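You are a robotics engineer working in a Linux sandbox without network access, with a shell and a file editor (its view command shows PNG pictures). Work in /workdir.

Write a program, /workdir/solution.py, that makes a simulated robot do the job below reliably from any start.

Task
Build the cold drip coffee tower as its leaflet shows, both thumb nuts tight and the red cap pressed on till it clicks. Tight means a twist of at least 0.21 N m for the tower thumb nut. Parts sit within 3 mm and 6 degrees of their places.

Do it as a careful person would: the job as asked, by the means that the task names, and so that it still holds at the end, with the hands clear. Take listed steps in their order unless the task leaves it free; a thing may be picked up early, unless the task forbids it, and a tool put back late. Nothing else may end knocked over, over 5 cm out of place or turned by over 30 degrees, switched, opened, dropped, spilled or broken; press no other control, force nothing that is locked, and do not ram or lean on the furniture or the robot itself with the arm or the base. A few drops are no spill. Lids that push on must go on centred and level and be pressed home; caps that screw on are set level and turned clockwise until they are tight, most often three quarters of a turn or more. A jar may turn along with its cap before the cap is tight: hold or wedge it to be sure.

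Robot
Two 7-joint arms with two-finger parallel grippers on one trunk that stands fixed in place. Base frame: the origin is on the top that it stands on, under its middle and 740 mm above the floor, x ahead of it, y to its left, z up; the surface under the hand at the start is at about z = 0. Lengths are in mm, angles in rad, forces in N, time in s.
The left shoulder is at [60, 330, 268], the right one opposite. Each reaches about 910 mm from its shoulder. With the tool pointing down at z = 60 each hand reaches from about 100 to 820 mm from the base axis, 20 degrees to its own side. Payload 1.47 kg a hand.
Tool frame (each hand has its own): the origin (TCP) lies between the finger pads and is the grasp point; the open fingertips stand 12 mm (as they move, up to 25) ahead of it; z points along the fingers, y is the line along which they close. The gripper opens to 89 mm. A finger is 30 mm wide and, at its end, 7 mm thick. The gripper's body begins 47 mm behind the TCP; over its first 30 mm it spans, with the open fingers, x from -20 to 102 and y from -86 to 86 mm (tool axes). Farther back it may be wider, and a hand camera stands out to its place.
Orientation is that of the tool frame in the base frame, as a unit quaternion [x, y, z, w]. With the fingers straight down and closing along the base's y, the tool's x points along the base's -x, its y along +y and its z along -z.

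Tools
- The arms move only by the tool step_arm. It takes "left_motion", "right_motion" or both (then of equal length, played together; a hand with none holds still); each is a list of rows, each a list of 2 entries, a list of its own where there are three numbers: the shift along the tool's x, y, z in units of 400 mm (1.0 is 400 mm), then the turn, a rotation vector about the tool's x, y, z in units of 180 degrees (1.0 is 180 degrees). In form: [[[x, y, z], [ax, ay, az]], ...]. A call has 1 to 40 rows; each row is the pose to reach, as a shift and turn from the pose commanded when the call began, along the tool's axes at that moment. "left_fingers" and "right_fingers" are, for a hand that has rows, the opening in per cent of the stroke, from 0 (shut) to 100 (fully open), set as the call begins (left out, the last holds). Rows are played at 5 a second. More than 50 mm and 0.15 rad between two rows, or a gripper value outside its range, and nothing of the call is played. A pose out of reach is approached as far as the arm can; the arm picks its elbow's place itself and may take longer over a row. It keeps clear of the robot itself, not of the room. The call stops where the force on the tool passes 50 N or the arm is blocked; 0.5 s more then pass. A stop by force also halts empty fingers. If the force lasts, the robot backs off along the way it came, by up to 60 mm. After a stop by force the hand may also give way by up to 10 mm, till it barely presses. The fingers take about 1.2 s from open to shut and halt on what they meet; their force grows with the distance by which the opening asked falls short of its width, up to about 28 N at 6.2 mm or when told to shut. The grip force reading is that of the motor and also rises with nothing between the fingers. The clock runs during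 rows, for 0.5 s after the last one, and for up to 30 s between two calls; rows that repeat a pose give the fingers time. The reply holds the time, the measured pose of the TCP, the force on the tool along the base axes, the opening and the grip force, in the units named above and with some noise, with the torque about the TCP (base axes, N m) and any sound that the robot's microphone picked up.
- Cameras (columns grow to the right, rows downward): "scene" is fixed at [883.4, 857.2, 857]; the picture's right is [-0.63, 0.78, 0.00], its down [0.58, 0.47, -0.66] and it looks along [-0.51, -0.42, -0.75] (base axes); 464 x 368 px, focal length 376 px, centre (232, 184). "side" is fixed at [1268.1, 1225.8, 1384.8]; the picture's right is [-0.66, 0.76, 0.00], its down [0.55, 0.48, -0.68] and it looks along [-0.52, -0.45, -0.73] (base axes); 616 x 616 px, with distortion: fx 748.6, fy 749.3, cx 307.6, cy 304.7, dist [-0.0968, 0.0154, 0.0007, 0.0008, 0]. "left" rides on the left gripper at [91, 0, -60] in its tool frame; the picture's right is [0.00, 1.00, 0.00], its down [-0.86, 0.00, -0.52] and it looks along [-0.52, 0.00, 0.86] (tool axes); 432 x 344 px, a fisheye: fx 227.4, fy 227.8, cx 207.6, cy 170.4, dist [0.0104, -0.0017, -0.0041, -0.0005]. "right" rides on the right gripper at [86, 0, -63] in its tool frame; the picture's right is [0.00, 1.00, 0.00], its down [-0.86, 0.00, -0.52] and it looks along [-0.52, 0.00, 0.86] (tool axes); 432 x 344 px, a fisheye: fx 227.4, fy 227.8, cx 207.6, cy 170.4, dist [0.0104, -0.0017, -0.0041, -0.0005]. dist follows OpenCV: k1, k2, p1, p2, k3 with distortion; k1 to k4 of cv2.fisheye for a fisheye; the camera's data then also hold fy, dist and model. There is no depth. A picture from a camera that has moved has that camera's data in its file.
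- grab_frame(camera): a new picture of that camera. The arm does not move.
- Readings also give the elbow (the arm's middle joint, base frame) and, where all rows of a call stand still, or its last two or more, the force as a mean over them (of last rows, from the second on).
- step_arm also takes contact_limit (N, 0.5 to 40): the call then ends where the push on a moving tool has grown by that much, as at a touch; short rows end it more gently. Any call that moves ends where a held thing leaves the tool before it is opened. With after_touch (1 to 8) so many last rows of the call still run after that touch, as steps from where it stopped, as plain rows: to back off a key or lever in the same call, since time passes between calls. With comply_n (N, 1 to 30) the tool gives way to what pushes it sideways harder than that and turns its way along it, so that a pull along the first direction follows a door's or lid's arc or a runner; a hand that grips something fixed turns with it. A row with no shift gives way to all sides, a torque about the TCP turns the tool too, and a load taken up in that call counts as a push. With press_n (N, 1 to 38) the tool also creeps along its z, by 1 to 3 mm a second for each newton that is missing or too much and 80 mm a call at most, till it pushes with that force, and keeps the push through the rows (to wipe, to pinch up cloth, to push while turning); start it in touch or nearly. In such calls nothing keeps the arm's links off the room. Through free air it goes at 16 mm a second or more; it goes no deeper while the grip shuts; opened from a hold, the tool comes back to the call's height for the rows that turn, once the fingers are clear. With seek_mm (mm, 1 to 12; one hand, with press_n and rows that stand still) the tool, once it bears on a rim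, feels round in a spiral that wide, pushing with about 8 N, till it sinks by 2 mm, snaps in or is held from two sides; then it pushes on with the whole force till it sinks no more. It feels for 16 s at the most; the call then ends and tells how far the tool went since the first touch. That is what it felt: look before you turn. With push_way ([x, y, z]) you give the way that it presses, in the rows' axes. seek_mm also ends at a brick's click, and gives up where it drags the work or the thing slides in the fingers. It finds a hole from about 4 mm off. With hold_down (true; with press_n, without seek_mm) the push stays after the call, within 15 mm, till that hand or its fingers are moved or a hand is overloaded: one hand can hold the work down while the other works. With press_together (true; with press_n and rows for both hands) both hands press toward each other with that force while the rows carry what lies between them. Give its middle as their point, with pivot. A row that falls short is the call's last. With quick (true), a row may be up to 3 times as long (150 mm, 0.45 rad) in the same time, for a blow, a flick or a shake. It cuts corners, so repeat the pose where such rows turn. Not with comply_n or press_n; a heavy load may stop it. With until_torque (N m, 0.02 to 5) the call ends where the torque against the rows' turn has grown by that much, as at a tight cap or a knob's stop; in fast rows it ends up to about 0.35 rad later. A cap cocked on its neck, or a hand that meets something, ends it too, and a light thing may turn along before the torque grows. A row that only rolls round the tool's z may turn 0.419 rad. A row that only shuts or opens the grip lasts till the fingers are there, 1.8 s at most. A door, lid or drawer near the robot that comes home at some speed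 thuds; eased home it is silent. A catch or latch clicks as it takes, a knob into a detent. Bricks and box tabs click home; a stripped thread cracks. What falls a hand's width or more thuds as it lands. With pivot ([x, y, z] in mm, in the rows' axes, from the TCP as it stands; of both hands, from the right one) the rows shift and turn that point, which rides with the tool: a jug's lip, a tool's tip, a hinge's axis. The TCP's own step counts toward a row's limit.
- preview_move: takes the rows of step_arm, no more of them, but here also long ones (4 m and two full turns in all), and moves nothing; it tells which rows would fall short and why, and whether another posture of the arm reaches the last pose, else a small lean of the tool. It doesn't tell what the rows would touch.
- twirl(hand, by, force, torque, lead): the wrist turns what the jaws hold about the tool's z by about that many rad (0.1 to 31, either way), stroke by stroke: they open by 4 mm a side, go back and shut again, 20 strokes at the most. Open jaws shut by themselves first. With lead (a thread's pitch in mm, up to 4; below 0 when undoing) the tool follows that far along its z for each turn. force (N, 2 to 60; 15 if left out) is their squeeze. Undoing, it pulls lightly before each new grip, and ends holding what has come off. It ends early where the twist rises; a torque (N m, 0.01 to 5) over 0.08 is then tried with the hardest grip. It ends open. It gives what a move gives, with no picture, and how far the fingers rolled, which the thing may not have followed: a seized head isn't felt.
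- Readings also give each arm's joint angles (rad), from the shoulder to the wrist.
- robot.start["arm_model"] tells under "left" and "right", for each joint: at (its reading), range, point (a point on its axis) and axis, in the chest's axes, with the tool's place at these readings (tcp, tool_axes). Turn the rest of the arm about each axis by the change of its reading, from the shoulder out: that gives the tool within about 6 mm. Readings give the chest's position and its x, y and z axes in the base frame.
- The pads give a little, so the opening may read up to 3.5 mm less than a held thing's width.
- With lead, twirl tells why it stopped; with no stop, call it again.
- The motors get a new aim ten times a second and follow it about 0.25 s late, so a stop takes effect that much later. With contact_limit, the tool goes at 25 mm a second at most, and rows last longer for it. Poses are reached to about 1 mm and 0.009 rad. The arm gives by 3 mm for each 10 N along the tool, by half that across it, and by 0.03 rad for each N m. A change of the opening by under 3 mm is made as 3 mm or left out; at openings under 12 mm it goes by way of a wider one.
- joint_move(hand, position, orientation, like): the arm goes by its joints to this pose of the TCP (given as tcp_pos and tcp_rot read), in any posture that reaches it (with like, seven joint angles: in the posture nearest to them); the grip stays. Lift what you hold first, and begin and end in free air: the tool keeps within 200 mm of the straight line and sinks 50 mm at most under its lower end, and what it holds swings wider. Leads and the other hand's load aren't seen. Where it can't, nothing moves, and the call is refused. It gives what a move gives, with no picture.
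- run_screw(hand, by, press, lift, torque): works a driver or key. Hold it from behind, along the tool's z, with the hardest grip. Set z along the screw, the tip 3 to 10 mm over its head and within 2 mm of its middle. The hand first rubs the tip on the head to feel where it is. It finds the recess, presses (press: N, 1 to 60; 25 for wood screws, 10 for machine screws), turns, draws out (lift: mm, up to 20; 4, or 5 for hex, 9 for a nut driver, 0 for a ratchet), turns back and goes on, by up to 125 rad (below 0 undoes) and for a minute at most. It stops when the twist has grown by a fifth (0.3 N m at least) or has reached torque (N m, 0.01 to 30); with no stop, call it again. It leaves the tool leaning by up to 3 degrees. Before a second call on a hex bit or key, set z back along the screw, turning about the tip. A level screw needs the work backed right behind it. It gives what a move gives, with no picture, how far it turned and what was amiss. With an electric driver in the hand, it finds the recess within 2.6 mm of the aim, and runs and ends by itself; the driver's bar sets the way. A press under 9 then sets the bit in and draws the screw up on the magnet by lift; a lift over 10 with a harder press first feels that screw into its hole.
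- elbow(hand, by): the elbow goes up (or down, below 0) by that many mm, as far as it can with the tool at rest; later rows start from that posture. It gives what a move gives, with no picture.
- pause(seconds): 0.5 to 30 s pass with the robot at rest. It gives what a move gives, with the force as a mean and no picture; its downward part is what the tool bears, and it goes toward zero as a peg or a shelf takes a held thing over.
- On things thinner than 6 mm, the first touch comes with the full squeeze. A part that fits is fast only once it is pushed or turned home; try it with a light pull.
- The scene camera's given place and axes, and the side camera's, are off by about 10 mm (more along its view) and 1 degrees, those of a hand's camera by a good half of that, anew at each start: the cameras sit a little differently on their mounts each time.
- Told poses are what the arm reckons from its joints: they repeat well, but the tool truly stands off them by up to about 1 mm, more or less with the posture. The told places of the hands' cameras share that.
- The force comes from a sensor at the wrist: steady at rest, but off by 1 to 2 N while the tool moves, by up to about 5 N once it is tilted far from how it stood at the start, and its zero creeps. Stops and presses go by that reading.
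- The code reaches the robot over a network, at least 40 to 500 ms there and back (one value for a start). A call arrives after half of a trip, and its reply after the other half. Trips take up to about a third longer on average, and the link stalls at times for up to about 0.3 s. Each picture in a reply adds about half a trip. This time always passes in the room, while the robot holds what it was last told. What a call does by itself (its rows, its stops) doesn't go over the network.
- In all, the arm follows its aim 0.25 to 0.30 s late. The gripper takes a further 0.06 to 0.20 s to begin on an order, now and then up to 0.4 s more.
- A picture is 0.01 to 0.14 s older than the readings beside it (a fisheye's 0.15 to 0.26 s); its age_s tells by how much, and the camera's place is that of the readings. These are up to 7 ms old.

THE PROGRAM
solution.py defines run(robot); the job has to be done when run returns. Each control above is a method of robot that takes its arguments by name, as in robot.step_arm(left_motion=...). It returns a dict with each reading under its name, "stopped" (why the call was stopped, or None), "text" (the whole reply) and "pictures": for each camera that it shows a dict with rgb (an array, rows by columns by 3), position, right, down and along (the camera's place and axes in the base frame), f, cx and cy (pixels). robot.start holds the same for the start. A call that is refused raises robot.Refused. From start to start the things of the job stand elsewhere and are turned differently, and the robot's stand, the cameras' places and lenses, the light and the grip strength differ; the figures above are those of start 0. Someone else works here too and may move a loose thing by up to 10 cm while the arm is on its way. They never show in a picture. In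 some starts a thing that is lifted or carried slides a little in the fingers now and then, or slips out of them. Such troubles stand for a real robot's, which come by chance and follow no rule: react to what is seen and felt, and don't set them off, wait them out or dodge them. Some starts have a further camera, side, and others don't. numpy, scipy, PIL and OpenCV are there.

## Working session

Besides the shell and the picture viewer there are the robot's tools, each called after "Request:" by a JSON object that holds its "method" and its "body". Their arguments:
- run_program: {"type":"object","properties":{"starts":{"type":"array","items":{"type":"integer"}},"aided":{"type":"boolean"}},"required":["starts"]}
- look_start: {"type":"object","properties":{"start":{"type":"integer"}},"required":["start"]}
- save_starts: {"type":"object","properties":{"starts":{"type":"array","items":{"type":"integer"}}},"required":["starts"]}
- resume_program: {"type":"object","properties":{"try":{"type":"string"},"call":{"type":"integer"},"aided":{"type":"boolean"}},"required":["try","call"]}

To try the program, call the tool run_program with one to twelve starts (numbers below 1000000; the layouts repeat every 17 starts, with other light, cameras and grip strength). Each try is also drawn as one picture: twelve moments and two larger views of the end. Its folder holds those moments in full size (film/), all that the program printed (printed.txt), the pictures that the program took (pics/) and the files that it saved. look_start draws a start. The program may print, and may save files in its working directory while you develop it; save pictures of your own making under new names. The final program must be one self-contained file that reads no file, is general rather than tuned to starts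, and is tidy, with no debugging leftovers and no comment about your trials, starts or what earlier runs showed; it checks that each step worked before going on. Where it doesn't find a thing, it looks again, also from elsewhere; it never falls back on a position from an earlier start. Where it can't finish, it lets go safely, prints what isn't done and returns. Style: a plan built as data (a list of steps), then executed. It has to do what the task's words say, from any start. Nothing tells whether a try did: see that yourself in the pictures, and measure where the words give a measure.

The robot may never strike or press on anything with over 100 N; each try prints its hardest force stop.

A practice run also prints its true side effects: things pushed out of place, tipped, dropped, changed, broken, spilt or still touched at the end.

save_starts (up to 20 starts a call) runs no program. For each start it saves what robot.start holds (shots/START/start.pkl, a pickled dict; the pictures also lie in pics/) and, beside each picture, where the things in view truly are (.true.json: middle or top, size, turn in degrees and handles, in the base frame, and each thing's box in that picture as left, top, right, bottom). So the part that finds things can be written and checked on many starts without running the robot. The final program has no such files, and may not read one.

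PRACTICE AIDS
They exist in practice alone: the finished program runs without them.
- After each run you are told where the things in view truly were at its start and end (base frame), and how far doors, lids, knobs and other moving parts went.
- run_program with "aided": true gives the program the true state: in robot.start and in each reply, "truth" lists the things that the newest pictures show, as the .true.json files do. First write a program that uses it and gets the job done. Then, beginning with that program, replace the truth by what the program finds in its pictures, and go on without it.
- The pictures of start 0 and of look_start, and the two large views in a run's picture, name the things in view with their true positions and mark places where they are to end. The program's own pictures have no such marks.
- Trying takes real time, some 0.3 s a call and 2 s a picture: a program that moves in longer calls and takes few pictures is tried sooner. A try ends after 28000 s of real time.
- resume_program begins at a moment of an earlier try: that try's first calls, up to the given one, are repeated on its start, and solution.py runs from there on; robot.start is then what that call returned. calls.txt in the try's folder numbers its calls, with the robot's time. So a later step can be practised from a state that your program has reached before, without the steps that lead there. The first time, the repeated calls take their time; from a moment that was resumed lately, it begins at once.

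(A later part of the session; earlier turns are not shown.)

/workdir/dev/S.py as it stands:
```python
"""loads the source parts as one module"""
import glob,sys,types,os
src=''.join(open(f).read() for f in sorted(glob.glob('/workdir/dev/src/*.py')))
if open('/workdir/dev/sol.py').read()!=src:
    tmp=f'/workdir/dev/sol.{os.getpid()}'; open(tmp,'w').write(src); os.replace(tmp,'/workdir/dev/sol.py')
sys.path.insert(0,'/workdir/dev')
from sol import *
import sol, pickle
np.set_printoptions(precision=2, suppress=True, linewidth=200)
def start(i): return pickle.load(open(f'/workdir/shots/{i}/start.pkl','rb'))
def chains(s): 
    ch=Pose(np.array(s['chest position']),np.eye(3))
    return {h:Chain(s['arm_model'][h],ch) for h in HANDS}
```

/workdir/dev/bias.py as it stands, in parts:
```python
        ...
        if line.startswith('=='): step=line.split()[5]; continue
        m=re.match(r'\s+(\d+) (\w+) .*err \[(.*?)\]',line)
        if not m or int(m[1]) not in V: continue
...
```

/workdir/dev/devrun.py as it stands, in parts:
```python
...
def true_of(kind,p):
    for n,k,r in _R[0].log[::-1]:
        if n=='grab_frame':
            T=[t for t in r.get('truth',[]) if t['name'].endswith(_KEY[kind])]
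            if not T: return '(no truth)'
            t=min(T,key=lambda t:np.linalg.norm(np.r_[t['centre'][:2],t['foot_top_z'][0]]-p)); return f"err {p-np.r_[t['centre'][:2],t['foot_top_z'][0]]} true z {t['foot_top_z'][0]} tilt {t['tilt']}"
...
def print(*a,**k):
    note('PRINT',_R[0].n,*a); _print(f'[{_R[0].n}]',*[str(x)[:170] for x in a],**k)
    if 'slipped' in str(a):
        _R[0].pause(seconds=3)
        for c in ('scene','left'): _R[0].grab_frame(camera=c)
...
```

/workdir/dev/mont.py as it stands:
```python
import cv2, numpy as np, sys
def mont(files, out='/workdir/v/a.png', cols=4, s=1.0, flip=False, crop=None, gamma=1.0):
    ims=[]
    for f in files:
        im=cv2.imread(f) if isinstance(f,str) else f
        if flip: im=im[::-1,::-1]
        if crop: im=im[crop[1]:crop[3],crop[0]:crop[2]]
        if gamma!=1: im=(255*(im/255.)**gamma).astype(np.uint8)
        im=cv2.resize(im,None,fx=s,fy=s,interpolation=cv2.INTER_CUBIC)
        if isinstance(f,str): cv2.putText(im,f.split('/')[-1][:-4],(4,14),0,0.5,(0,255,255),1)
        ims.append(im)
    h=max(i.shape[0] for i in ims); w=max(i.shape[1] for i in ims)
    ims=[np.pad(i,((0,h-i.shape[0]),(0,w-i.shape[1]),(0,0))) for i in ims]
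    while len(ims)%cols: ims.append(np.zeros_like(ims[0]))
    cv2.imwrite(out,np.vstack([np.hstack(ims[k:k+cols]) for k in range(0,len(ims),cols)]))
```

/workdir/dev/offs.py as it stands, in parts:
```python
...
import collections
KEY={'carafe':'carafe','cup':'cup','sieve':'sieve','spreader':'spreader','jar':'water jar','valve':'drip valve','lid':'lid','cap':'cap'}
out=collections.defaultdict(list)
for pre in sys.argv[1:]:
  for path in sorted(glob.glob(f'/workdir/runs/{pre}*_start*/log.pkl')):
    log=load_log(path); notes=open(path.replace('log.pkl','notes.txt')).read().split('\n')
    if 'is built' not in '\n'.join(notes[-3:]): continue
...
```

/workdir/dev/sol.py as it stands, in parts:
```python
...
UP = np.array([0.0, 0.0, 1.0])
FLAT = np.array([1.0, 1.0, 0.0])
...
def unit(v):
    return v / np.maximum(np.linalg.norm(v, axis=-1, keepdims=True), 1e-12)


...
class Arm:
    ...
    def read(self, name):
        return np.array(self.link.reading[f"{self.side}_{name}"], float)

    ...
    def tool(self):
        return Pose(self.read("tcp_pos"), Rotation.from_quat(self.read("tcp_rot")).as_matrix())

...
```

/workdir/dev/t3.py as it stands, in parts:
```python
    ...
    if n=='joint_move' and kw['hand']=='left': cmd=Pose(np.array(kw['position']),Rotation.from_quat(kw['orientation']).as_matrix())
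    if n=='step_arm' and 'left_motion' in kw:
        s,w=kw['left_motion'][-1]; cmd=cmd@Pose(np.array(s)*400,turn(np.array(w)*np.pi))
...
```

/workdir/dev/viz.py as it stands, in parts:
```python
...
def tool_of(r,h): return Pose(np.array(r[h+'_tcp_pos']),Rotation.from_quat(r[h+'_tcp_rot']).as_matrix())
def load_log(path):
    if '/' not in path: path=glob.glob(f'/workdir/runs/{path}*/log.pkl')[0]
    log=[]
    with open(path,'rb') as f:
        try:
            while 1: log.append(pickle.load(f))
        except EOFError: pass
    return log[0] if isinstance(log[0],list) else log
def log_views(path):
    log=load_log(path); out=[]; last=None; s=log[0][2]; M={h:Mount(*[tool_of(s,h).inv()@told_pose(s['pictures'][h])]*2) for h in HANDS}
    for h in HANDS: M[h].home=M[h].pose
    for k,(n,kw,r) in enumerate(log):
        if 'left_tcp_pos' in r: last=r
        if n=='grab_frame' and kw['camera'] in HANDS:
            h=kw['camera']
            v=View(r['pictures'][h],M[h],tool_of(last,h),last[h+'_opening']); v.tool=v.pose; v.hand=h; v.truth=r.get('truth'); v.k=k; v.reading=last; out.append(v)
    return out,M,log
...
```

View /workdir/runs/034_start301/film.png

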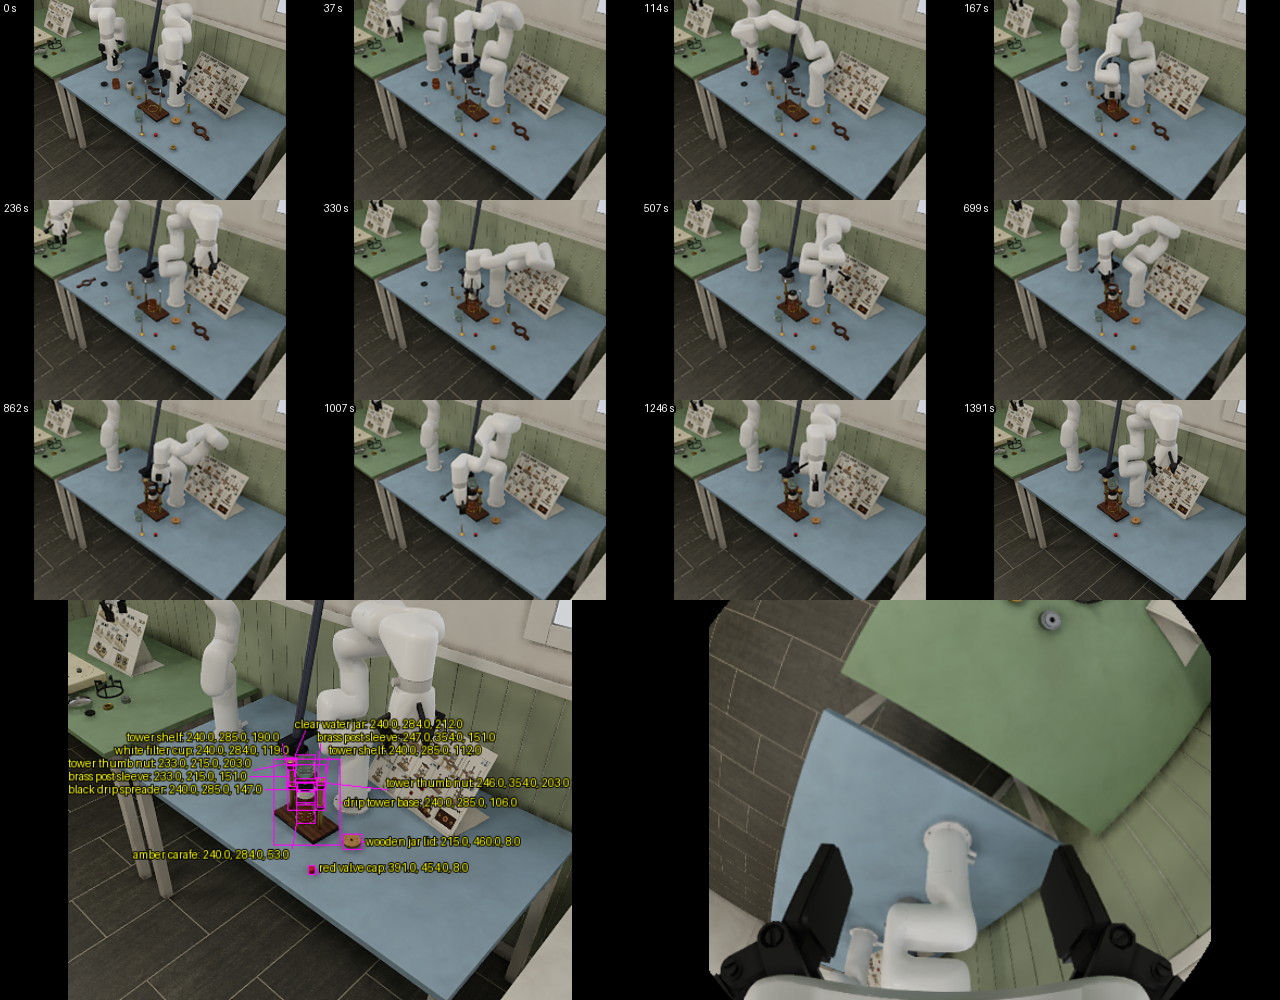

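```bash
cd /workdir/dev && cat > offs2.py <<'E'
from viz import *
import collections,re
KEY={'carafe':'carafe','cup':'cup','sieve':'sieve','spreader':'spreader','jar':'water jar','valve':'drip valve','lid':'lid','cap':'cap','shelf':'shelf','sleeve':'sleeve','nut':'nut'}
out=collections.defaultdict(list); vec=lambda s:np.array(s.split(),float)
for pre in sys.argv[1:]:
  for path in sorted(glob.glob(f'/workdir/runs/{pre}*_start*/log.pkl')):
    log=load_log(path); txt=open(path.replace('log.pkl','notes.txt')).read()
    for blk in txt.split('== ')[1:]:
        w=blk.split('\n')[0].split()
        if w[2]!='set': continue
        kind=w[4]; L=blk.split('\n'); i=[k for k,l in enumerate(L) if ' sight place' in l]; j=[l for l in L if ' inspect ' in l]
        if not i or not j or 'no truth' in L[i[-1]]+L[i[-1]-1]+j[-1]: continue
        k=int(L[i[-1]].split()[0]); h=log[k][1]['camera']; tool=tool_of([x for n,kw,x in log[:k] if 'left_tcp_pos' in x][-1],h)
        ax=unit(tool.R[:,0]*FLAT); R=np.array([ax,np.cross(UP,ax),UP])
        pb,be=(vec(s) for s in re.findall(r'\[(.*?)\]',L[i[-1]])); hold,le=(vec(s) for s in re.findall(r'\[(.*?)\]',L[i[-1]-1]))
        st,ie=(vec(s) for s in re.findall(r'\[(.*?)\]',j[-1])); n=sum(' lower ' in l for l in L)
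        out[kind].append(np.r_[(R@le),(R@be),(R@pb)[:2],(R@(pb+be-le))[:2],(R@ie),n,hold[0]])
print('kind n | load err | base err | place-base | predicted | inspect err | lowers, hold x')
for k,v in out.items():
    v=np.array(v); v=v[np.abs(v[:,:13]).max(1)<5]; m=v.mean(0); print(f'{k:9}',len(v),m[:3],m[3:6],m[6:8],m[8:10],'sd',v[:,8:10].std(0),m[10:13],m[13:])
E
python offs2.py 029 030 031
```

```text
kind n | load err | base err | place-base | predicted | inspect err | lowers, hold x
carafe    30 [ 0.03 -0.03  0.89] [0.81 0.05 0.63] [0. 0.] [0.78 0.07] sd [0.57 0.67] [ 0.21 -0.08  0.69] [ 1.5  -1.65]
shelf     56 [0.57 0.08 1.32] [ 0.52 -0.11  0.05] [ 0.17 -0.14] [ 0.12 -0.32] sd [0.5  0.51] [0.62 0.01 0.79] [1.04 0.6 ]
cup       30 [-0.04  0.    0.57] [0.68 0.03 0.36] [-0.01 -0.  ] [0.71 0.02] sd [0.46 0.44] [0.07 0.04 0.42] [ 1.03 -0.04]
sieve     27 [-0.13 -0.02 -0.07] [0.71 0.   0.1 ] [-0.12 -0.12] [ 0.71 -0.09] sd [0.52 0.58] [ 0.34  0.05 -0.29] [ 1.   -0.16]
spreader  27 [ 0.4  -0.05  0.83] [0.59 0.01 0.29] [-0.27 -0.01] [-0.08  0.06] sd [0.73 0.58] [0.45 0.   0.76] [ 1.   -0.21]
sleeve    54 [-0.03  0.05  0.01] [0.64 0.26 0.03] [ 0.   -0.04] [0.67 0.17] sd [0.52 0.53] [0.44 0.03 0.15] [ 1.31 -1.4 ]
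nut       52 [-0.06  0.03  0.23] [0.58 0.33 0.39] [ 0.03 -0.04] [0.66 0.26] sd [0.61 0.57] [0.82 0.09 1.01] [ 2.21 -0.12]
jar       26 [ 0.12 -0.05  0.63] [0.74 0.14 0.05] [-0.02 -0.02] [0.61 0.17] sd [0.46 0.42] [ 0.06 -0.06  0.21] [1.   0.25]
valve     26 [-0.27  0.09  0.01] [ 0.74  0.12 -0.12] [-0.05 -0.03] [ 0.96 -0.01] sd [0.57 0.42] [-0.14  0.22 -0.22] [ 1.   -0.85]
lid       26 [ 0.62 -0.12  0.78] [ 0.65 -0.28 -0.01] [-0.25  0.02] [-0.21 -0.13] sd [0.59 0.45] [ 0.83 -0.2   0.33] [ 1.   -0.03]
cap       26 [0.09 0.1  0.04] [ 0.57  0.04 -0.06] [ 0.02 -0.01] [ 0.5  -0.07] sd [0.74 0.51] [0.41 0.03 0.27] [ 1.15 -0.31]
```

```bash
cd /workdir/dev && cat > offs3.py <<'E'
"""where the way in was found, from the first aim, in tool axes"""
from viz import *
import collections
out=collections.defaultdict(list)
for pre in sys.argv[1:]:
  for path in sorted(glob.glob(f'/workdir/runs/{pre}*_start*/log.pkl')):
    log=load_log(path); txt=open(path.replace('log.pkl','notes.txt')).read()
    for blk in txt.split('== ')[1:]:
        w=blk.split('\n')[0].split(); K=[int(l.split()[0]) for l in blk.split('\n') if ' lower ' in l]
        if w[2]!='set' or 'PRINT' in blk or not K: continue
        h='left' if 'left_motion' in log[K[0]][1] else 'right'; a,b=(tool_of(log[k][2],h) for k in (K[0],K[-1]))
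        ax=unit(a.R[:,0]*FLAT); d=b.p-a.p; out[w[4]].append((len(K),d@ax,d@np.cross(UP,ax)))
for k,v in out.items():
    v=np.array(v); m=v[v[:,0]>1]; print(k,len(v),'searched',len(m),'mean',m[:,1:].mean(0) if len(m) else '',[f'{n:.0f}:({x:.1f},{y:.1f})' for n,x,y in m])
E
python offs3.py 028 029 030 031
```

```text
carafe 34 searched 10 mean [-0.64  0.17] ['2:(-0.4,-0.9)', '2:(-1.2,-0.2)', '2:(-0.3,0.7)', '2:(0.3,-0.7)', '2:(-0.9,-0.8)', '2:(-1.1,1.0)', '2:(-0.3,0.6)', '2:(-1.1,0.2)', '2:(-1.2,0.8)', '2:(-0.3,0.9)']
shelf 71 searched 5 mean [-0.38  0.86] ['2:(0.6,1.2)', '2:(-0.8,0.7)', '2:(-0.8,0.7)', '2:(-0.9,0.5)', '2:(0.1,1.2)']
cup 38 searched 2 mean [-1.01 -1.04] ['2:(-0.7,-0.7)', '2:(-1.3,-1.4)']
sieve 37 searched 0 mean  []
spreader 36 searched 0 mean  []
sleeve 71 searched 13 mean [-0.42  0.06] ['3:(0.9,-0.5)', '5:(-1.8,-0.7)', '2:(-0.0,0.9)', '2:(-0.2,0.7)', '2:(-1.6,-0.2)', '4:(-0.9,0.1)', '2:(-0.4,-0.4)', '2:(0.2,-0.5)', '5:(-0.6,0.9)', '2:(-0.3,0.2)', '2:(-0.1,0.2)', '4:(-0.2,-0.6)', '2:(-0.4,0.8)']
nut 69 searched 26 mean [-0.85 -0.18] ['2:(-0.5,0.4)', '2:(-1.1,1.0)', '2:(-0.5,0.0)', '2:(-0.7,-0.1)', '2:(0.1,-1.0)', '5:(-0.5,0.1)', '2:(-0.7,-0.1)', '2:(-1.4,-0.7)', '2:(-0.6,-0.4)', '7:(-0.6,1.4)', '2:(-1.0,1.1)', '9:(-2.6,1.4)', '2:(-0.7,-0.1)', '2:(-0.4,-0.7)', '5:(-0.8,0.2)', '2:(-1.0,0.3)', '2:(-1.3,-1.6)', '2:(-0.6,-0.3)', '2:(-0.5,-0.5)', '2:(-0.5,0.2)', '2:(-0.9,0.2)', '11:(-0.7,-2.4)', '2:(-0.7,-0.8)', '2:(-1.2,0.3)', '11:(-1.1,-1.1)', '13:(-1.6,-1.8)']
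jar 36 searched 0 mean  []
valve 34 searched 0 mean  []
lid 35 searched 0 mean  []
cap 36 searched 4 mean [ 0.41 -0.41] ['3:(1.4,-1.4)', '2:(-0.2,-0.5)', '2:(0.5,-0.9)', '3:(0.1,1.2)']
```

```bash
cd /workdir; md5sum solution.py runs/034_start301/solution.py; wc -l solution.py dev/src/*.py; ls runs | tail -15
```

```text
02277d0eb242a977b5297df34d1e0c2c  solution.py
02277d0eb242a977b5297df34d1e0c2c  runs/034_start301/solution.py
  2276 solution.py
   129 dev/src/00_head.py
   164 dev/src/10_kin.py
   176 dev/src/20_shapes.py
   235 dev/src/30_see.py
   194 dev/src/35_find.py
   165 dev/src/40_space.py
   161 dev/src/50_arm.py
   229 dev/src/55_bench.py
   195 dev/src/60_scout.py
   412 dev/src/70_build.py
   216 dev/src/80_plan.py
  4552 total
033_start207
033_start231
033_start233
034_start300
034_start301
034_start302
034_start303
034_start304
034_start305
034_start306
034_start307
034_start308
034_start309
034_start310
034_start311
```

```bash
cd /workdir; cat dev/src/70_build.py
```

```text
# ---------------------------------------------------------------- handling the parts

@dataclass(frozen=True)
class Grip:
    width: float
    height: float          # over the part's foot: of the fingertips if it stands, of the pads if it lies on its side
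    flange: float = 0.0    # the height that the fingers must stay above


GRIPS = {
    "carafe": Grip(58, 26), "shelf": Grip(16.5, 2), "cup": Grip(48.4, 33, 30), "sieve": Grip(11.2, 52.5),
    "spreader": Grip(52, 2), "sleeve": Grip(22, 48), "nut": Grip(30, 2), "jar": Grip(58.4, 36),
    "valve": Grip(7.8, 60), "lid": Grip(58, 7.5), "cap": Grip(21.4, 2.5),
}
SIDE_GRIPS = {
    "carafe": Grip(58, 34), "cup": Grip(48.4, 53), "sieve": Grip(8, 33), "spreader": Grip(52, 20), "sleeve": Grip(15.6, 38),
    "nut": Grip(30, 20), "jar": Grip(58.4, 45), "valve": Grip(7.8, 37), "lid": Grip(58, 21), "cap": Grip(21.4, 16),
}
YAWS = np.radians(np.arange(0, 360, 15))
PITCHES = (0, 0.25, -0.25, 0.5, -0.5)
SEARCH = [radius * heading(2 * np.pi * k / count) for radius, count in ((1.2, 6), (2.3, 10), (3.4, 14)) for k in range(count)]
ROOM_TO_TAKE, ROOM_TO_LEAVE = 18.0, 8.0
HOVER = 18.0
STRAINED = 1.8
HEADLONG = 2.5
LEAD = 1.25 / (2 * np.pi)    # of the posts' thread, in mm a radian
TWIST = 0.28
UNLIKENESS = np.float32([0.1, 0, 0.4, 0, 0.5, 0.1, 0.08])


@dataclass(frozen=True)
class Grasp:
    """The tool's pose in a part's axes (standing for all the part's likenesses) and the width between the fingers."""
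    tool: Pose
    width: float
    most_room: float = ROOM_TO_TAKE

    def opening(self, room):
        return min(self.width + min(room, self.most_room), WIDEST)


def grasp_at(tips, axes, width):
    return Grasp(Pose(tips, axes) @ Pose(-fingertip(width) * UP), width)


def leaning_grasp(grip, yaw, pitch):
    """A grasp across a part's axis; where the fingers have to stay high for their lean, their lower half grips."""
    axes, least = fingers_down(yaw, pitch), grip.flange + 2 + 15 * abs(np.sin(pitch))
    aside = 6 * np.sign(axes[2, 0]) * (least > grip.height + 4)
    return grasp_at(max(grip.height, least) * UP + aside * heading(yaw), axes, grip.width)


def grasps(kind):
    """The grasps with which a part can be fitted into the tower."""
    grip = GRIPS[kind]
    if kind == "shelf":
        return [grasp_at(28.6 * heading(at) + grip.height * UP, fingers_down(at + side * np.pi / 2), grip.width)
                for at, side in ((np.radians(80), 1), (np.radians(100), -1))]
    return [leaning_grasp(grip, 0, pitch) for pitch in PITCHES]


def passing_grasps(kind):
    """Further grasps, good enough to take a part to a better place on the table."""
    grip = GRIPS[kind]
    if kind == "shelf":
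        return [leaning_grasp(replace(grip, width=74), yaw, pitch) for pitch in PITCHES for yaw in (0, 0.7, -0.7)]
    return [leaning_grasp(grip, 0, pitch) for pitch in (-0.8, 0.8)]


def side_grasps(part, leans):
    """Grasps across a fallen part that lean toward its top by these angles, with the camera on either side."""
    grip = SIDE_GRIPS[part.kind]
    point = part.pose(grip.height * UP) if part.pose.tilt < HEADLONG else part.pose.p * FLAT + 7 * UP
    toward = angle_about(UP, heading(np.pi / 2), part.pose.R[:, 1])
    found = []
    for lean in leans:
        back, across = (np.sin(angle) * heading(toward) + np.cos(angle) * UP for angle in (lean, lean - np.pi / 2))
        corner = point - (back + across) * min((point[2] - 2) / (back + across)[2], 10)
        found += [Grasp(part.pose.inv() @ grasp_at(corner + 15 * across, axes, grip.width).tool, grip.width, 10)
                  for axes in (fingers_down(toward + np.pi, lean), fingers_down(toward, -lean))]
    return found


def likenesses(kind, pose):
    """The poses that a part cannot be told apart in, as far as a grasp on it stays level."""
    yaws = (0, np.pi) if kind == "shelf" else YAWS if abs(pose.R[2, 2]) > 0.8 else (0,)
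    return [pose @ upright(0, 0, 0, yaw) for yaw in yaws]


def rolled(pose, angle, step, lead=0.0):
    """Poses that roll the tool about its z in steps, and advance it by lead for each radian."""
    return [pose @ upright(0, 0, lead * part, part) for part in np.linspace(0, angle, int(abs(angle) / step) + 2)[1:]]


def roll_of(start, pose):
    return (start.inv() @ pose).yaw


def height_of(thing):
    return thing.pose(np.vstack(pieces(thing.kind)))[:, 2].max()


@dataclass(frozen=True)
class Errand:
    """One arm's way of taking a part from its origin to a place, with its postures over both."""
    arm: Arm
    grasp: Grasp
    origin: Pose
    above: np.ndarray
    place: Pose
    aloft: np.ndarray
    hover: np.ndarray


class Hands:
    """Picks parts up, sets them down and fits them together."""

    def __init__(self, bench, scout):
        self.bench, self.scout = bench, scout

    def ways_to(self, arm, part, poses, grasp, room):
        """Approaches to a grasp on a part at any of these poses."""
        opening = grasp.opening(room)
        return self.bench.approaches(arm, [pose @ grasp.tool for pose in poses], hand_balls(opening),
                                     laden_balls(opening, part, grasp.tool.inv()), part)

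    def errand(self, part, arm, grasp, starts, ends, height):
        """Joins an approach to a part's origin with one to its place, by a lane unless nothing else is left; or None."""
        if not starts or not ends:
            return None
        hold = grasp.tool.inv()
        hand = laden_balls(grasp.width, part, hold)
        firsts, lasts = (np.float32([way.bottom for way in ways]) for ways in (starts, ends))
        costs = np.add.outer([way.cost + 0.03 * np.abs(way.top - arm.q) @ JOINT_COST for way in starts],
                             [way.cost for way in ends])
        costs += np.abs(firsts[:, None] - lasts) @ UNLIKENESS
        for by_air in [False] * 5 + [arm.load or self.bench.cramped]:
            i, j = np.unravel_index(costs.argmin(), costs.shape)
            start, end = starts[i], ends[j]
            hover = arm.chain.follow(end.top, stepped([arm.chain.pose(end.top), end.goal.raised(height)], 30))
            if len(hover) and (by_air or self.bench.haul(arm, start.bottom, hover[-1], height + 4, hand, part)):
                return Errand(arm, grasp, start.goal @ hold, start.top, end.goal @ hold, end.top, hover[-1])
            costs += 2 * np.outer(*(np.exp(-np.abs(rows - rows[k]) @ JOINT_COST) for rows, k in ((firsts, i), (lasts, j))))
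        return None

    def choices(self, part, pose, options, room):
        """The arms and grasps with which a part can be handled at a pose, with their approaches; strained ones last."""
        strained = []
        for grasp in options:
            for arm in self.bench.handiest(pose.p):
                ways = self.ways_to(arm, part, likenesses(part.kind, pose), grasp, room)
                if ways and ways[0].cost < STRAINED + 8 / room:
                    yield arm, grasp, ways
                elif ways:
                    strained.append((arm, grasp, ways))
        yield from sorted(strained, key=lambda choice: choice[2][0].cost)

    def delivery(self, part, origin, height, placers):
        """The errand of the first of the placers that can take a part from an origin, or None."""
        origins = likenesses(part.kind, origin)
        errands = (self.errand(part, arm, grasp, self.ways_to(arm, part, origins, grasp, ROOM_TO_TAKE), ends, height)
                   for arm, grasp, ends in placers)
        return next(filter(None, errands), None)

    def removal(self, part, places, pickers):
        """The errand of the first of the pickers that can take a part to one of these poses on the table, or None."""
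        for arm, grasp, starts in pickers:
            lift = max(2 - hand_gaps([places[0] @ grasp.tool], finger_balls(grasp.width), level(0))[0], 0)
            ends = self.ways_to(arm, part, [place.raised(lift) for place in places], grasp, ROOM_TO_LEAVE)
            errand = lift < 10 and self.errand(part, arm, grasp, starts, ends, HOVER)
            if errand:
                return errand
        return None

    def free_spots(self, part, arms):
        """Bare places of the table, those that are easiest for these arms first."""
        bench = self.bench
        spots = np.array([(x, y, 0.0) for x in range(-100, 800, 50) for y in range(-600, 900, 50)])
        radius = np.ptp(np.vstack(pieces(part.kind)), axis=0).max() / 2
        clutter = np.array(bench.clutter([part]))
        clutter[:, 7] = 0
        room = np.minimum(bench.floor_space(spots) - 40, distances(spots, clutter).min(1)) - radius
        strain = sum((arm.reach(spots) - 420) ** 2 for arm in arms) / 100 ** 2
        order = np.argsort(strain + 150 / np.maximum(room, 1) + np.linalg.norm(spots - part.pose.p, axis=1) / 150)
        return [upright(*spots[k], yaw) for k in order[room[order] > 20][:12]
                for yaw in ((0, np.pi / 2) if part.kind == "shelf" else (0,))]

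    def fetch(self, part, place, height):
        """Brings a part to so high over its place; if no grasp suits both ends, by way of a free spot."""
        options = grasps(part.kind)
        placers, again = itertools.tee(self.choices(part, place, options, ROOM_TO_LEAVE))
        errand = self.delivery(part, part.pose, height, placers)
        if not errand:
            few = 5 if self.bench.cramped else 2
            placers = list(again)[:few]
            takers = self.choices(part, part.pose, options + passing_grasps(part.kind), ROOM_TO_TAKE)
            pickers = list(itertools.islice(takers, few))
            if not placers or not pickers:
                raise Cramped(f"no arm can {'take' if placers else 'set'} the {part.kind} there")
            for spot in self.free_spots(part, [pickers[0][0], placers[0][0]]):
                errand = self.delivery(part, spot, height, placers)
                passing = errand and self.removal(part, likenesses(part.kind, spot), pickers)
                if passing:
                    self.take(part, passing)
                    self.set_down(passing.arm, passing.place)
                    break
            else:
                raise Cramped(f"there is no room to pass the {part.kind} on")
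        self.take(part, errand)
        return errand

    def stand_up(self, part):
        """Gives a fallen part a quarter turn toward upright, or else lays it down where and how that is easier."""
        side = SIDE_TILTS[part.kind]
        tilts = (side, np.pi) if part.pose.tilt > HEADLONG else (0, side)
        for tilt, leans in zip(tilts, ((0.8, 1.0, 0.6), (0, 0.35, -0.35))):
            pickers = list(itertools.islice(self.choices(part, part.pose, side_grasps(part, leans), ROOM_TO_TAKE), 6))
            for spot in self.free_spots(part, [pickers[0][0]])[:6] if pickers else []:
                yaws = pickers[0][0].bearing(spot.p) + np.pi + np.arange(-2, 3) * 0.4 if tilt == tilts[1] else YAWS
                errand = self.removal(part, [spot @ resting(part.kind, tilt, yaw) for yaw in yaws], pickers)
                if errand:
                    self.take(part, errand)
                    self.set_down(errand.arm, errand.place)
                    return self.scout.forget(part)
        raise Cramped(f"no arm can stand the {part.kind} up")

    def take(self, part, errand):
        """Picks a part up and carries it to over its place."""
        arm, grasp = errand.arm, errand.grasp
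        part.pose = errand.origin
        self.bench.travel(arm, errand.above)
        arm.fingers(grasp.opening(ROOM_TO_TAKE))
        try:
            self.close_in(arm, part, grasp)
        except Trouble:
            self.scout.forget(part)
            arm.shunned.append(arm.q)
            raise
        self.scout.measure(arm.look(), part, 3)
        arm.grip(part)
        arm.move(arm.aim.raised(20), step=8)
        self.carry(arm, errand)

    def close_in(self, arm, part, grasp):
        self.confirm(arm, part)
        tips = (part.pose @ grasp.tool)(fingertip(grasp.width) * UP)
        arm.move((part.pose @ grasp.tool).raised(max(height_of(part) - tips[2], 0) + 18), step=20, rest=2)
        self.confirm(arm, part)
        arm.move(part.pose @ grasp.tool, step=5, contact_limit=8)
        arm.fingers(0)
        if abs(arm.opening + 0.8 - grasp.width) > 3:
            raise Trouble(f"the fingers shut to {arm.opening:.0f} mm on the {part.kind}")

    def confirm(self, arm, part):
        """Makes sure from above that a part is where it was, and measures it."""
        view, before = arm.look(), part.pose
        chart = self.scout.take_stock([view], part.pose.p, 200, part)
        if part not in self.bench.loose:
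            raise Trouble(f"the {part.kind} is not where it was")
        self.scout.identify(chart, BOLD_PARTS + FINE_PARTS)
        self.scout.measure(view, part, 10)
        if np.linalg.norm(part.pose.p - before.p) > 12:
            raise Trouble(f"the {part.kind} has moved")

    def carry(self, arm, errand):
        """Takes the held part to just over its place: low and along a lane if there is one, else through free air."""
        hover = arm.chain.pose(errand.hover)
        drop = (hover @ arm.hold).p[2] - errand.place.p[2] + 4
        for leeway in (LEEWAY, LEEWAY, 2 * LEEWAY):
            haul = self.bench.haul(arm, arm.q, errand.hover, drop, arm.hand(), arm.load, leeway)
            if haul:
                before, swivel, after = haul
                arm.tour(before)
                if arm.swing(swivel):
                    return arm.tour(after)
        self.bench.swing(arm, errand.aloft)
        arm.move(hover, step=CARRY_STEP)

    def set_down(self, arm, spot):
        """Sets the held part on the table right under it."""
        part = arm.load
        self.sight_load(arm, arm.look())
        goal = spot @ arm.hold.inv()
        gap, = hand_gaps([goal], finger_balls(arm.opening), level(0))
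        arm.glide(goal.raised(-min(gap - 1, 5)), step=1.5, contact_limit=4)
        self.let_go(arm)
        part.pose = upright(*spot.p[:2], 0, spot.yaw)

    def put_away(self, arm):
        """Takes the held part to a free spot and leaves it there."""
        self.bench.rise(arm)
        self.sight_load(arm, arm.look())
        self.bench.rise(arm)
        part, hand = arm.load, Grasp(arm.hold.inv(), arm.opening)
        for spot in self.free_spots(part, [arm]):
            places = [spot @ resting(part.kind, arm.rest_tilt, yaw) for yaw in YAWS]
            errand = self.removal(part, places, [(arm, hand, [Approach(0, arm.aim, arm.q, arm.q)])])
            if errand:
                self.carry(arm, errand)
                return self.set_down(arm, errand.place)
        raise Cramped(f"there is no room to put the {part.kind} down")

    def unload(self):
        """As a last resort, lowers what a hand holds onto whatever is under it."""
        for arm in self.bench.arms:
            if arm.load:
                arm.glide(arm.aim.raised(-arm.load.pose.p[2] - 2), step=3, contact_limit=4)
                self.let_go(arm)

    def let_go(self, arm):
        arm.load = None
        if arm.opening > 3:
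            arm.fingers(min(arm.opening + 1 + ROOM_TO_LEAVE, WIDEST))
        arm.move(arm.aim.raised(25), step=10, rest=2)

    def sight_load(self, arm, view):
        """Measures how the held part sits in the fingers, where it may have slid."""
        part, others, held = arm.load, self.bench.besides(arm.load), arm.tool @ arm.hold
        spread = np.array([0.8, 0.8, 1.5, 0.02, 0.02, 0.03 * (part.kind == "shelf")])
        firm, part.pose = best_fit([view], part.kind, [held], spread * [1, 1, 0.07, 1, 1, 1], others)
        slides = [held.raised(-by) for by in (2.5, 5, 7.5, 10)]
        if firm < CONVINCING:
            slides += [held.raised(-by) for by in np.arange(13, height_of(part) - arm.tool.p[2] + 25, 3)]
            slides += [held.shifted(by * arm.tool.R[:, 0]) for by in (-6, -3, 3, 6)]
        score, pose = best_fit([view], part.kind, slides, spread, others)
        if score > firm + 0.05:
            part.pose = pose
        arm.hold = arm.tool.inv() @ part.pose
        return max(firm, score)

    def place_of(self, step):
        base = self.bench.base.pose
        return upright(*base([step.x, 0, 0])[:2], step.seat, base.yaw)

    def sight(self, arm, step):
        """Measures the held part and what is to take it in one picture, so that the camera's errors cancel.

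        Gives the place to aim at: in line with the mate, and as near the base's axis as the play allows.
        """
        bench, view = self.bench, arm.look()
        self.scout.follow_tower(view)
        self.sight_load(arm, view)
        if step.mate == "base":
            return self.place_of(step)
        built = [part for part in bench.tower if part.kind in ("base", step.mate)][-1]
        spread = np.array([1, 1, 0.2, 0, 0, 0.005 * (step.mate == "posts")])
        _, mate = best_fit([view], step.mate, [built.pose], spread, bench.besides(built), (2.5, 1.5, 1.5))
        place = upright(*mate([step.x, 0, 0])[:2], step.seat, mate.yaw)
        off = (self.place_of(step).p - place.p) * FLAT
        return place.shifted(unit(off) * min(np.linalg.norm(off), step.play))

    def seat(self, arm, step, likeness):
        """Lowers the held part into its place, feeling round for the way in wherever it comes to rest too high."""
        twist = upright(0, 0, 0, likeness.yaw - self.bench.base.pose.yaw)
        ledges = np.subtract(step.ledges, step.seat)
        arm.move((self.sight(arm, step) @ twist @ arm.hold.inv()).raised(ledges[0] + 4), step=3, rest=2)
        place = self.sight(arm, step) @ twist
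        arm.move((place @ arm.hold.inv()).raised(ledges[0] + 2), step=3)
        untried, offset, rim = list(SEARCH), np.zeros(3), ledges[0]
        for probe in range(2 * len(SEARCH)):
            goal = (place @ arm.hold.inv()).shifted(offset)
            height = self.lower(arm, goal, ledges)
            if height < min(0.45 * ledges[-1], 8):
                return
            push = arm.read("contact_force") * FLAT
            if height < rim - 5.5:
                untried, rim = [offset + each for each in SEARCH], height
            arm.glide(goal.raised(height + 1.5), step=2)
            if probe % 8 == 2:
                self.sight_load(arm, arm.look())
            elif untried:
                lead = offset + 1.2 * unit(push) if np.linalg.norm(push) > 1.5 else np.mean(untried, 0)
                offset = untried.pop(np.linalg.norm(untried - lead, axis=1).argmin())
            else:
                break
            aside = (place @ arm.hold.inv()).shifted(offset)
            arm.glide(aside.raised(arm.aim.p[2] - aside.p[2]), step=1, contact_limit=4)
        raise Trouble(f"the {arm.load.kind} does not go in")

    def lower(self, arm, goal, ledges):
        """Goes down toward the goal till something is met, slowly where that may be; gives the height left."""
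        slow = [(ledge + 4, ledge - 5) for ledge in ledges] + [(7, -3)]
        heights = [arm.aim.p[2] - goal.p[2]]
        while heights[-1] > -3:
            heights.append(heights[-1] - (1.4 if any(high + 3 > heights[-1] > low for high, low in slow) else 4))
        for first in range(1, len(heights), 38):
            if arm.glide_through([goal.raised(height) for height in heights[first:first + 38]], contact_limit=4):
                break
        return arm.tool.p[2] - goal.p[2]

    def screw(self, arm, nut, middle, way):
        """Turns a nut on stroke by stroke, briskly till near the end of its way; tells whether it has taken the twist."""
        back, forth = self.bench.roll_room(arm, arm.q, middle, arm.hand(), nut)
        stroke, opening, start = back + forth, arm.opening, middle @ upright(0, 0, 0, -back)
        if stroke < 0.7:
            arm.shunned.append(arm.q)
            raise Trouble("the wrist has no room to turn")
        for turned in np.arange(0, way + 12, stroke):
            arm.expect(start, arm.glide_through([arm.aim] * 2 + rolled(arm.aim, -roll_of(start, arm.aim), 0.4), opening))
            arm.glide(start, opening=0, rest=2)
            if abs(arm.opening + 0.8 - GRIPS["nut"].width) > 3:
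                raise Trouble(f"the fingers shut to {arm.opening:.0f} mm on the nut")
            idle = arm.read("moment")[2]
            arm.glide_through(rolled(start, stroke, 0.4 if turned + stroke < way - 5 else 0.15, LEAD), until_torque=0.12)
            for pose in rolled(arm.aim, max(stroke - roll_of(start, arm.aim), 0), 0.06)[:10]:
                if arm.read("moment")[2] - idle > TWIST:
                    return True
                if roll_of(start, pose) < stroke - 0.02:
                    arm.glide_through([pose])
        return False
```

```bash
cd /workdir; cat dev/src/80_plan.py; cat dev/src/00_head.py
```

```text
# ---------------------------------------------------------------- the job

@dataclass(frozen=True)
class Step:
    action: str
    kind: str
    mate: str              # what takes the part
    seat: float            # height of its foot in its place
    ledges: tuple = ()     # heights of its foot at which it may catch on the way there
    x: float = 0.0         # along the base, from its middle
    play: float = 0.0      # how far it can safely be set off its mate's middle

    def __str__(self):
        return f"{self.action} the {self.kind}" + ("" if not self.x else " on one post" if self.x < 0 else " on the other post")


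PLAN = [
    Step("set", "carafe", "base", 20, (24.2,)),
    Step("set", "shelf", "posts", 106, (212,)),
    Step("set", "cup", "shelf", 92, (118,), play=0.6),
    Step("set", "sieve", "cup", 96, (146,), play=0.5),
    Step("set", "spreader", "cup", 140, (160, 146), play=0.6),
    Step("set", "sleeve", "posts", 118, (212,), -POST),
    Step("set", "sleeve", "posts", 118, (212,), POST),
    Step("set", "shelf", "posts", 184, (212,)),
    Step("set", "nut", "posts", 203.5, (212,), -POST),
    Step("tighten", "nut", "posts", 196, x=-POST),
    Step("set", "nut", "posts", 203.5, (212,), POST),
    Step("tighten", "nut", "posts", 196, x=POST),
    Step("set", "jar", "shelf", 178, (196,), play=0.6),
    Step("set", "valve", "jar", 182, (246, 185.5), play=0.4),
    Step("set", "lid", "jar", 240, (269, 261, 246), play=0.5),
    Step("set", "cap", "valve", 263, (269,)),
    Step("press", "cap", "valve", 262),
]
TRIES = 10
HARDEST_PUSH = 43.0


class Builder:
    """Carries out the steps of the plan."""

    def __init__(self, robot):
        self.bench = Bench(robot)
        self.scout = Scout(self.bench)
        self.hands = Hands(self.bench, self.scout)

    def carry_out(self, step):
        """Tries a step till it works."""
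        self.bench.cramped = False
        for _ in range(TRIES):
            try:
                self.empty_hands()
                return getattr(self, step.action)(step)
            except Lost:
                raise
            except Trouble as trouble:
                print(f"{step}: {trouble}")
                if isinstance(trouble, Cramped):
                    self.make_do(step.kind)
        raise Trouble(f"gave up after {TRIES} tries")

    def make_do(self, kind):
        """Allows narrower ways; if these do not help, also those that have failed before, and has the part sought anew."""
        bench = self.bench
        if bench.cramped:
            for arm in bench.arms:
                arm.shunned.clear()
            for part in bench.besides(*(arm.load for arm in bench.arms)):
                if part.kind == kind:
                    self.scout.forget(part)
        bench.cramped = True

    def find(self, kind):
        """The part of a kind that is nearest to the base; one that has fallen over is stood up first."""
        bench = self.bench
        for _ in range(5):
            for wanted in ("base", kind):
                if wanted in bench.missing:
                    self.scout.hunt(wanted)
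            parts = [part for part in bench.loose if part.kind == kind]
            if not parts or not bench.tower:
                raise Lost(f"the {kind if bench.tower else 'base'} is nowhere to be seen")
            part = min(parts, key=lambda part: (part.pose.tilt < 0.5, np.linalg.norm(part.pose.p - bench.base.pose.p)))
            if part.pose.tilt < 0.5:
                return part
            self.hands.stand_up(part)
        raise Trouble(f"the {kind} does not stay upright")

    def set(self, step):
        bench, hands, part = self.bench, self.hands, self.find(step.kind)
        errand = hands.fetch(part, hands.place_of(step), step.ledges[0] - step.seat + HOVER)
        arm, bench.link.heard = errand.arm, ""
        try:
            hands.seat(arm, step, errand.place)
        except Slip as slip:
            print(f"{step}: {slip}")
        hands.let_go(arm)
        part.pose = hands.place_of(step)
        if self.inspect(arm, part)[0] < BORNE_OUT:
            arm.move(arm.aim.raised(30), rest=2)
            if self.inspect(arm, part)[0] < BORNE_OUT:
                self.scout.forget(part)
                raise Trouble(f"the {part.kind} is not to be seen in its place")
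        part.pose = hands.place_of(step)
        bench.loose.remove(part)
        bench.tower.append(part)

    def inspect(self, arm, part, rises=(0,)):
        """Measures a part of the tower, which may stand higher than thought by any of these; gives agreement and pose."""
        view = arm.look()
        self.scout.follow_tower(view)
        spread = np.array([1, 1, 1.5, 0, 0, 0.01 * (part.kind == "shelf")])
        return best_fit([view], part.kind, [part.pose.raised(rise) for rise in rises], spread, self.bench.besides(part))

    def built(self, step):
        parts, place = [part for part in self.bench.tower if part.kind == step.kind], self.hands.place_of(step)
        return min(parts, key=lambda part: np.linalg.norm(part.pose.p - place.p))

    def go_over(self, part, grasp, opening, rolling=False):
        """Brings the arm that can best get at a part of the tower (and roll about it) to just over it."""
        bench, bare = self.bench, hand_balls(opening)
        goals = [pose @ grasp.tool for pose in likenesses(part.kind, part.pose)]
        options = [(way.cost + 0.1 * np.abs(way.top - arm.q) @ JOINT_COST + abs(arm.reach(part.pose.p) - 420) / 300, arm, way)
                   for arm in bench.arms for way in bench.approaches(arm, goals, bare, bare, part)]
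        least, best = np.inf, None
        for cost, arm, way in sorted(options, key=lambda option: option[0]):
            if rolling and cost < least:
                cost += 4 / (sum(bench.roll_room(arm, way.bottom, way.goal, bare, part)) + 0.05) - 1.4
            if cost < least:
                least, best = cost, (arm, way)
        if not best:
            raise Cramped(f"no arm can get at the {part.kind}")
        arm, way = best
        bench.travel(arm, way.top)
        arm.fingers(opening)
        arm.move(way.goal.raised(22), step=20, rest=2)
        return arm

    def tighten(self, step):
        """Runs a nut down its thread, looking at it between rounds of strokes, till it takes the twist."""
        nut, grasp = self.built(step), grasps("nut")[0]
        opening = grasp.opening(10)
        arm, tight = self.go_over(nut, grasp, opening, rolling=True), False
        for _ in range(6):
            score, seen = self.inspect(arm, nut, step.seat - nut.pose.p[2] + np.arange(4) * 2.5)
            if score < BORNE_OUT:
                raise Trouble("the nut is not to be seen on its post")
            left = np.clip(seen.p[2] - step.seat, 0, 7.5)
            nut.pose = self.hands.place_of(step).raised(left)
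            if tight and left < 2.5:
                return
            middle = Pose(upright(*seen.p[:2], step.seat + 3)(grasp.tool.p), fingers_down(arm.aim.yaw))
            arm.move(middle, step=4, contact_limit=6)
            tight = self.hands.screw(arm, nut, middle, left / LEAD)
            arm.fingers(opening)
            arm.move(middle.raised(24), step=8, rest=2)
        raise Trouble("the nut does not get tight")

    def press(self, step):
        """Pushes on the cap with the shut fingers, a little harder each time and straight down, till it clicks."""
        link, cap = self.bench.link, self.built(step)
        if link.clicked:
            return
        top = grasp_at(14.9 * UP, fingers_down(0), 0)
        arm = self.go_over(cap, top, 0)
        score, seen = self.inspect(arm, cap, (-3, 0, 3))
        if score < BORNE_OUT:
            raise Trouble("the cap is not to be seen on the valve")
        goal = Pose(seen(top.tool.p), arm.aim.R)
        arm.move(goal.raised(5), step=5, rest=2, contact_limit=6)
        idle = arm.read("contact_force")[2]
        arm.glide(goal.raised(-6), step=1, contact_limit=4)
        aims, touch = [arm.aim], arm.tool.p
        while not link.clicked and len(aims) < 16 and arm.read("contact_force")[2] - idle < HARDEST_PUSH:
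            aims.append(aims[-1].shifted(0.8 * (touch - arm.tool.p) * FLAT - 1.3 * UP))
            if arm.glide(aims[-1], rest=1):
                break
            arm.aim = aims[-1]
        arm.glide_through([aim for aim in aims[::-1] if aim.p[2] >= arm.aim.p[2]] + [aims[0].raised(2)])
        arm.move(goal.raised(25), step=10, rest=2)
        if not link.clicked:
            raise Trouble("the cap did not click")

    def empty_hands(self):
        """Sets down what a hand still holds."""
        for arm in self.bench.arms:
            if arm.load and not arm.holding:
                self.scout.forget(arm.load)
                arm.load = None
            elif arm.load:
                self.hands.put_away(arm)
            elif arm.read("gripper_force") > 10 and arm.opening > 3:
                self.hands.let_go(arm)

    def withdraw(self):
        """Leaves both hands empty and clear of the work."""
        retreats = [functools.partial(self.bench.make_way, arm) for arm in self.bench.arms]
        for move in [self.empty_hands, self.hands.unload] + retreats:
            try:
                move()
            except Trouble as trouble:
                print(f"While clearing the hands: {trouble}")


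def run(robot):
    builder, left = Builder(robot), list(PLAN)
    try:
        builder.scout.survey()
        while left:
            builder.carry_out(left[0])
            left.pop(0)
    except Exception as trouble:
        print(f"Stopped: {trouble}.")
    builder.withdraw()
    print("Not done: " + "; ".join(map(str, left)) if left else "The tower is built.")
"""Builds the cold drip coffee tower of the leaflet with a two-armed robot.

The hand cameras survey the table, and models of the parts are fitted to the pictures. The steps of PLAN (near the end
of the file) are then carried out one by one; each is checked by sight, force or sound, and tried again if it fails.

Lengths are in mm, angles in rad, forces in N; places are in the base frame unless said otherwise.
"""
import functools
import itertools
from dataclasses import dataclass, field, replace

import cv2
import numpy as np
from scipy.spatial.transform import Rotation

HANDS = ("left", "right")
UP = np.array([0.0, 0.0, 1.0])
FLAT = np.array([1.0, 1.0, 0.0])


class Trouble(Exception):
    """A step did not go as planned."""


class Refusal(Trouble):
    """The robot does not carry out a call."""


class Cramped(Trouble):
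    """No way has been found that leaves the usual room."""


class Slip(Trouble):
    """The held part has left the fingers."""


class Lost(Trouble):
    """A part is nowhere on the table."""


# ---------------------------------------------------------------- geometry

def unit(v):
    return v / np.maximum(np.linalg.norm(v, axis=-1, keepdims=True), 1e-12)


def wrap(angle, period=2 * np.pi):
    return (angle + period / 2) % period - period / 2


def heading(angle):
    return np.array([np.cos(angle), np.sin(angle), 0.0])


def turn(vector):
    return Rotation.from_rotvec(vector).as_matrix()


def turn_of(matrix):
    return Rotation.from_matrix(matrix).as_rotvec()


def spin(axis, angles):
    """Rotation matrices about one axis for an array of angles."""
    k = np.cross(np.eye(3), axis)
    angles = np.asarray(angles, float)[..., None, None]
    return np.eye(3) + np.sin(angles) * k + (1 - np.cos(angles)) * (k @ k)


def angle_about(axis, a, b):
    """The angle that turns a into b about axis."""
    along = (a * axis).sum(-1) * (b * axis).sum(-1)
    return np.arctan2((np.cross(a, b) * axis).sum(-1), (a * b).sum(-1) - along)


@dataclass(frozen=True)
class Pose:
    p: np.ndarray
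    R: np.ndarray = field(default_factory=lambda: np.eye(3))

    def __matmul__(self, other):
        return Pose(self.p + self.R @ other.p, self.R @ other.R)

    def __call__(self, points):
        return np.asarray(points) @ self.R.T + self.p

    def inv(self):
        return Pose(-self.R.T @ self.p, self.R.T)

    def shifted(self, by):
        return Pose(self.p + by, self.R)

    def raised(self, dz):
        return self.shifted(dz * UP)

    def toward(self, other, share):
        return Pose(self.p + share * (other.p - self.p), self.R @ turn(share * turn_of(self.R.T @ other.R)))

    @property
    def yaw(self):
        return np.arctan2(self.R[1, 0], self.R[0, 0])

    @property
    def tilt(self):
        return np.arccos(np.clip(self.R[2, 2], -1, 1))


ORIGIN = Pose(np.zeros(3))


def stepped(poses, step):
    """Poses that follow the first one along straight lines through the others, no more than a step apart."""
    lengths = [max(np.linalg.norm(b.p - a.p) / step, np.linalg.norm(turn_of(a.R.T @ b.R)) / 0.13) + 1e-6
               for a, b in zip(poses, poses[1:])]
    marks = np.r_[0, np.cumsum(lengths)]
    places = np.interp(np.linspace(0, marks[-1], int(marks[-1]) + 2)[1:], marks, np.arange(len(poses)))
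    legs = np.minimum(places.astype(int), len(poses) - 2)
    return [poses[k].toward(poses[k + 1], place - k) for k, place in zip(legs, places)]


def upright(x, y, z=0.0, yaw=0.0):
    return Pose(np.array([x, y, z], float), spin(UP, yaw))


def fingers_down(yaw, pitch=0.0):
    """Tool axes with the camera's side toward yaw, pitched about the closing line."""
    return spin(UP, yaw) @ np.diag([1.0, -1.0, -1.0]) @ spin(heading(np.pi / 2), pitch)
```

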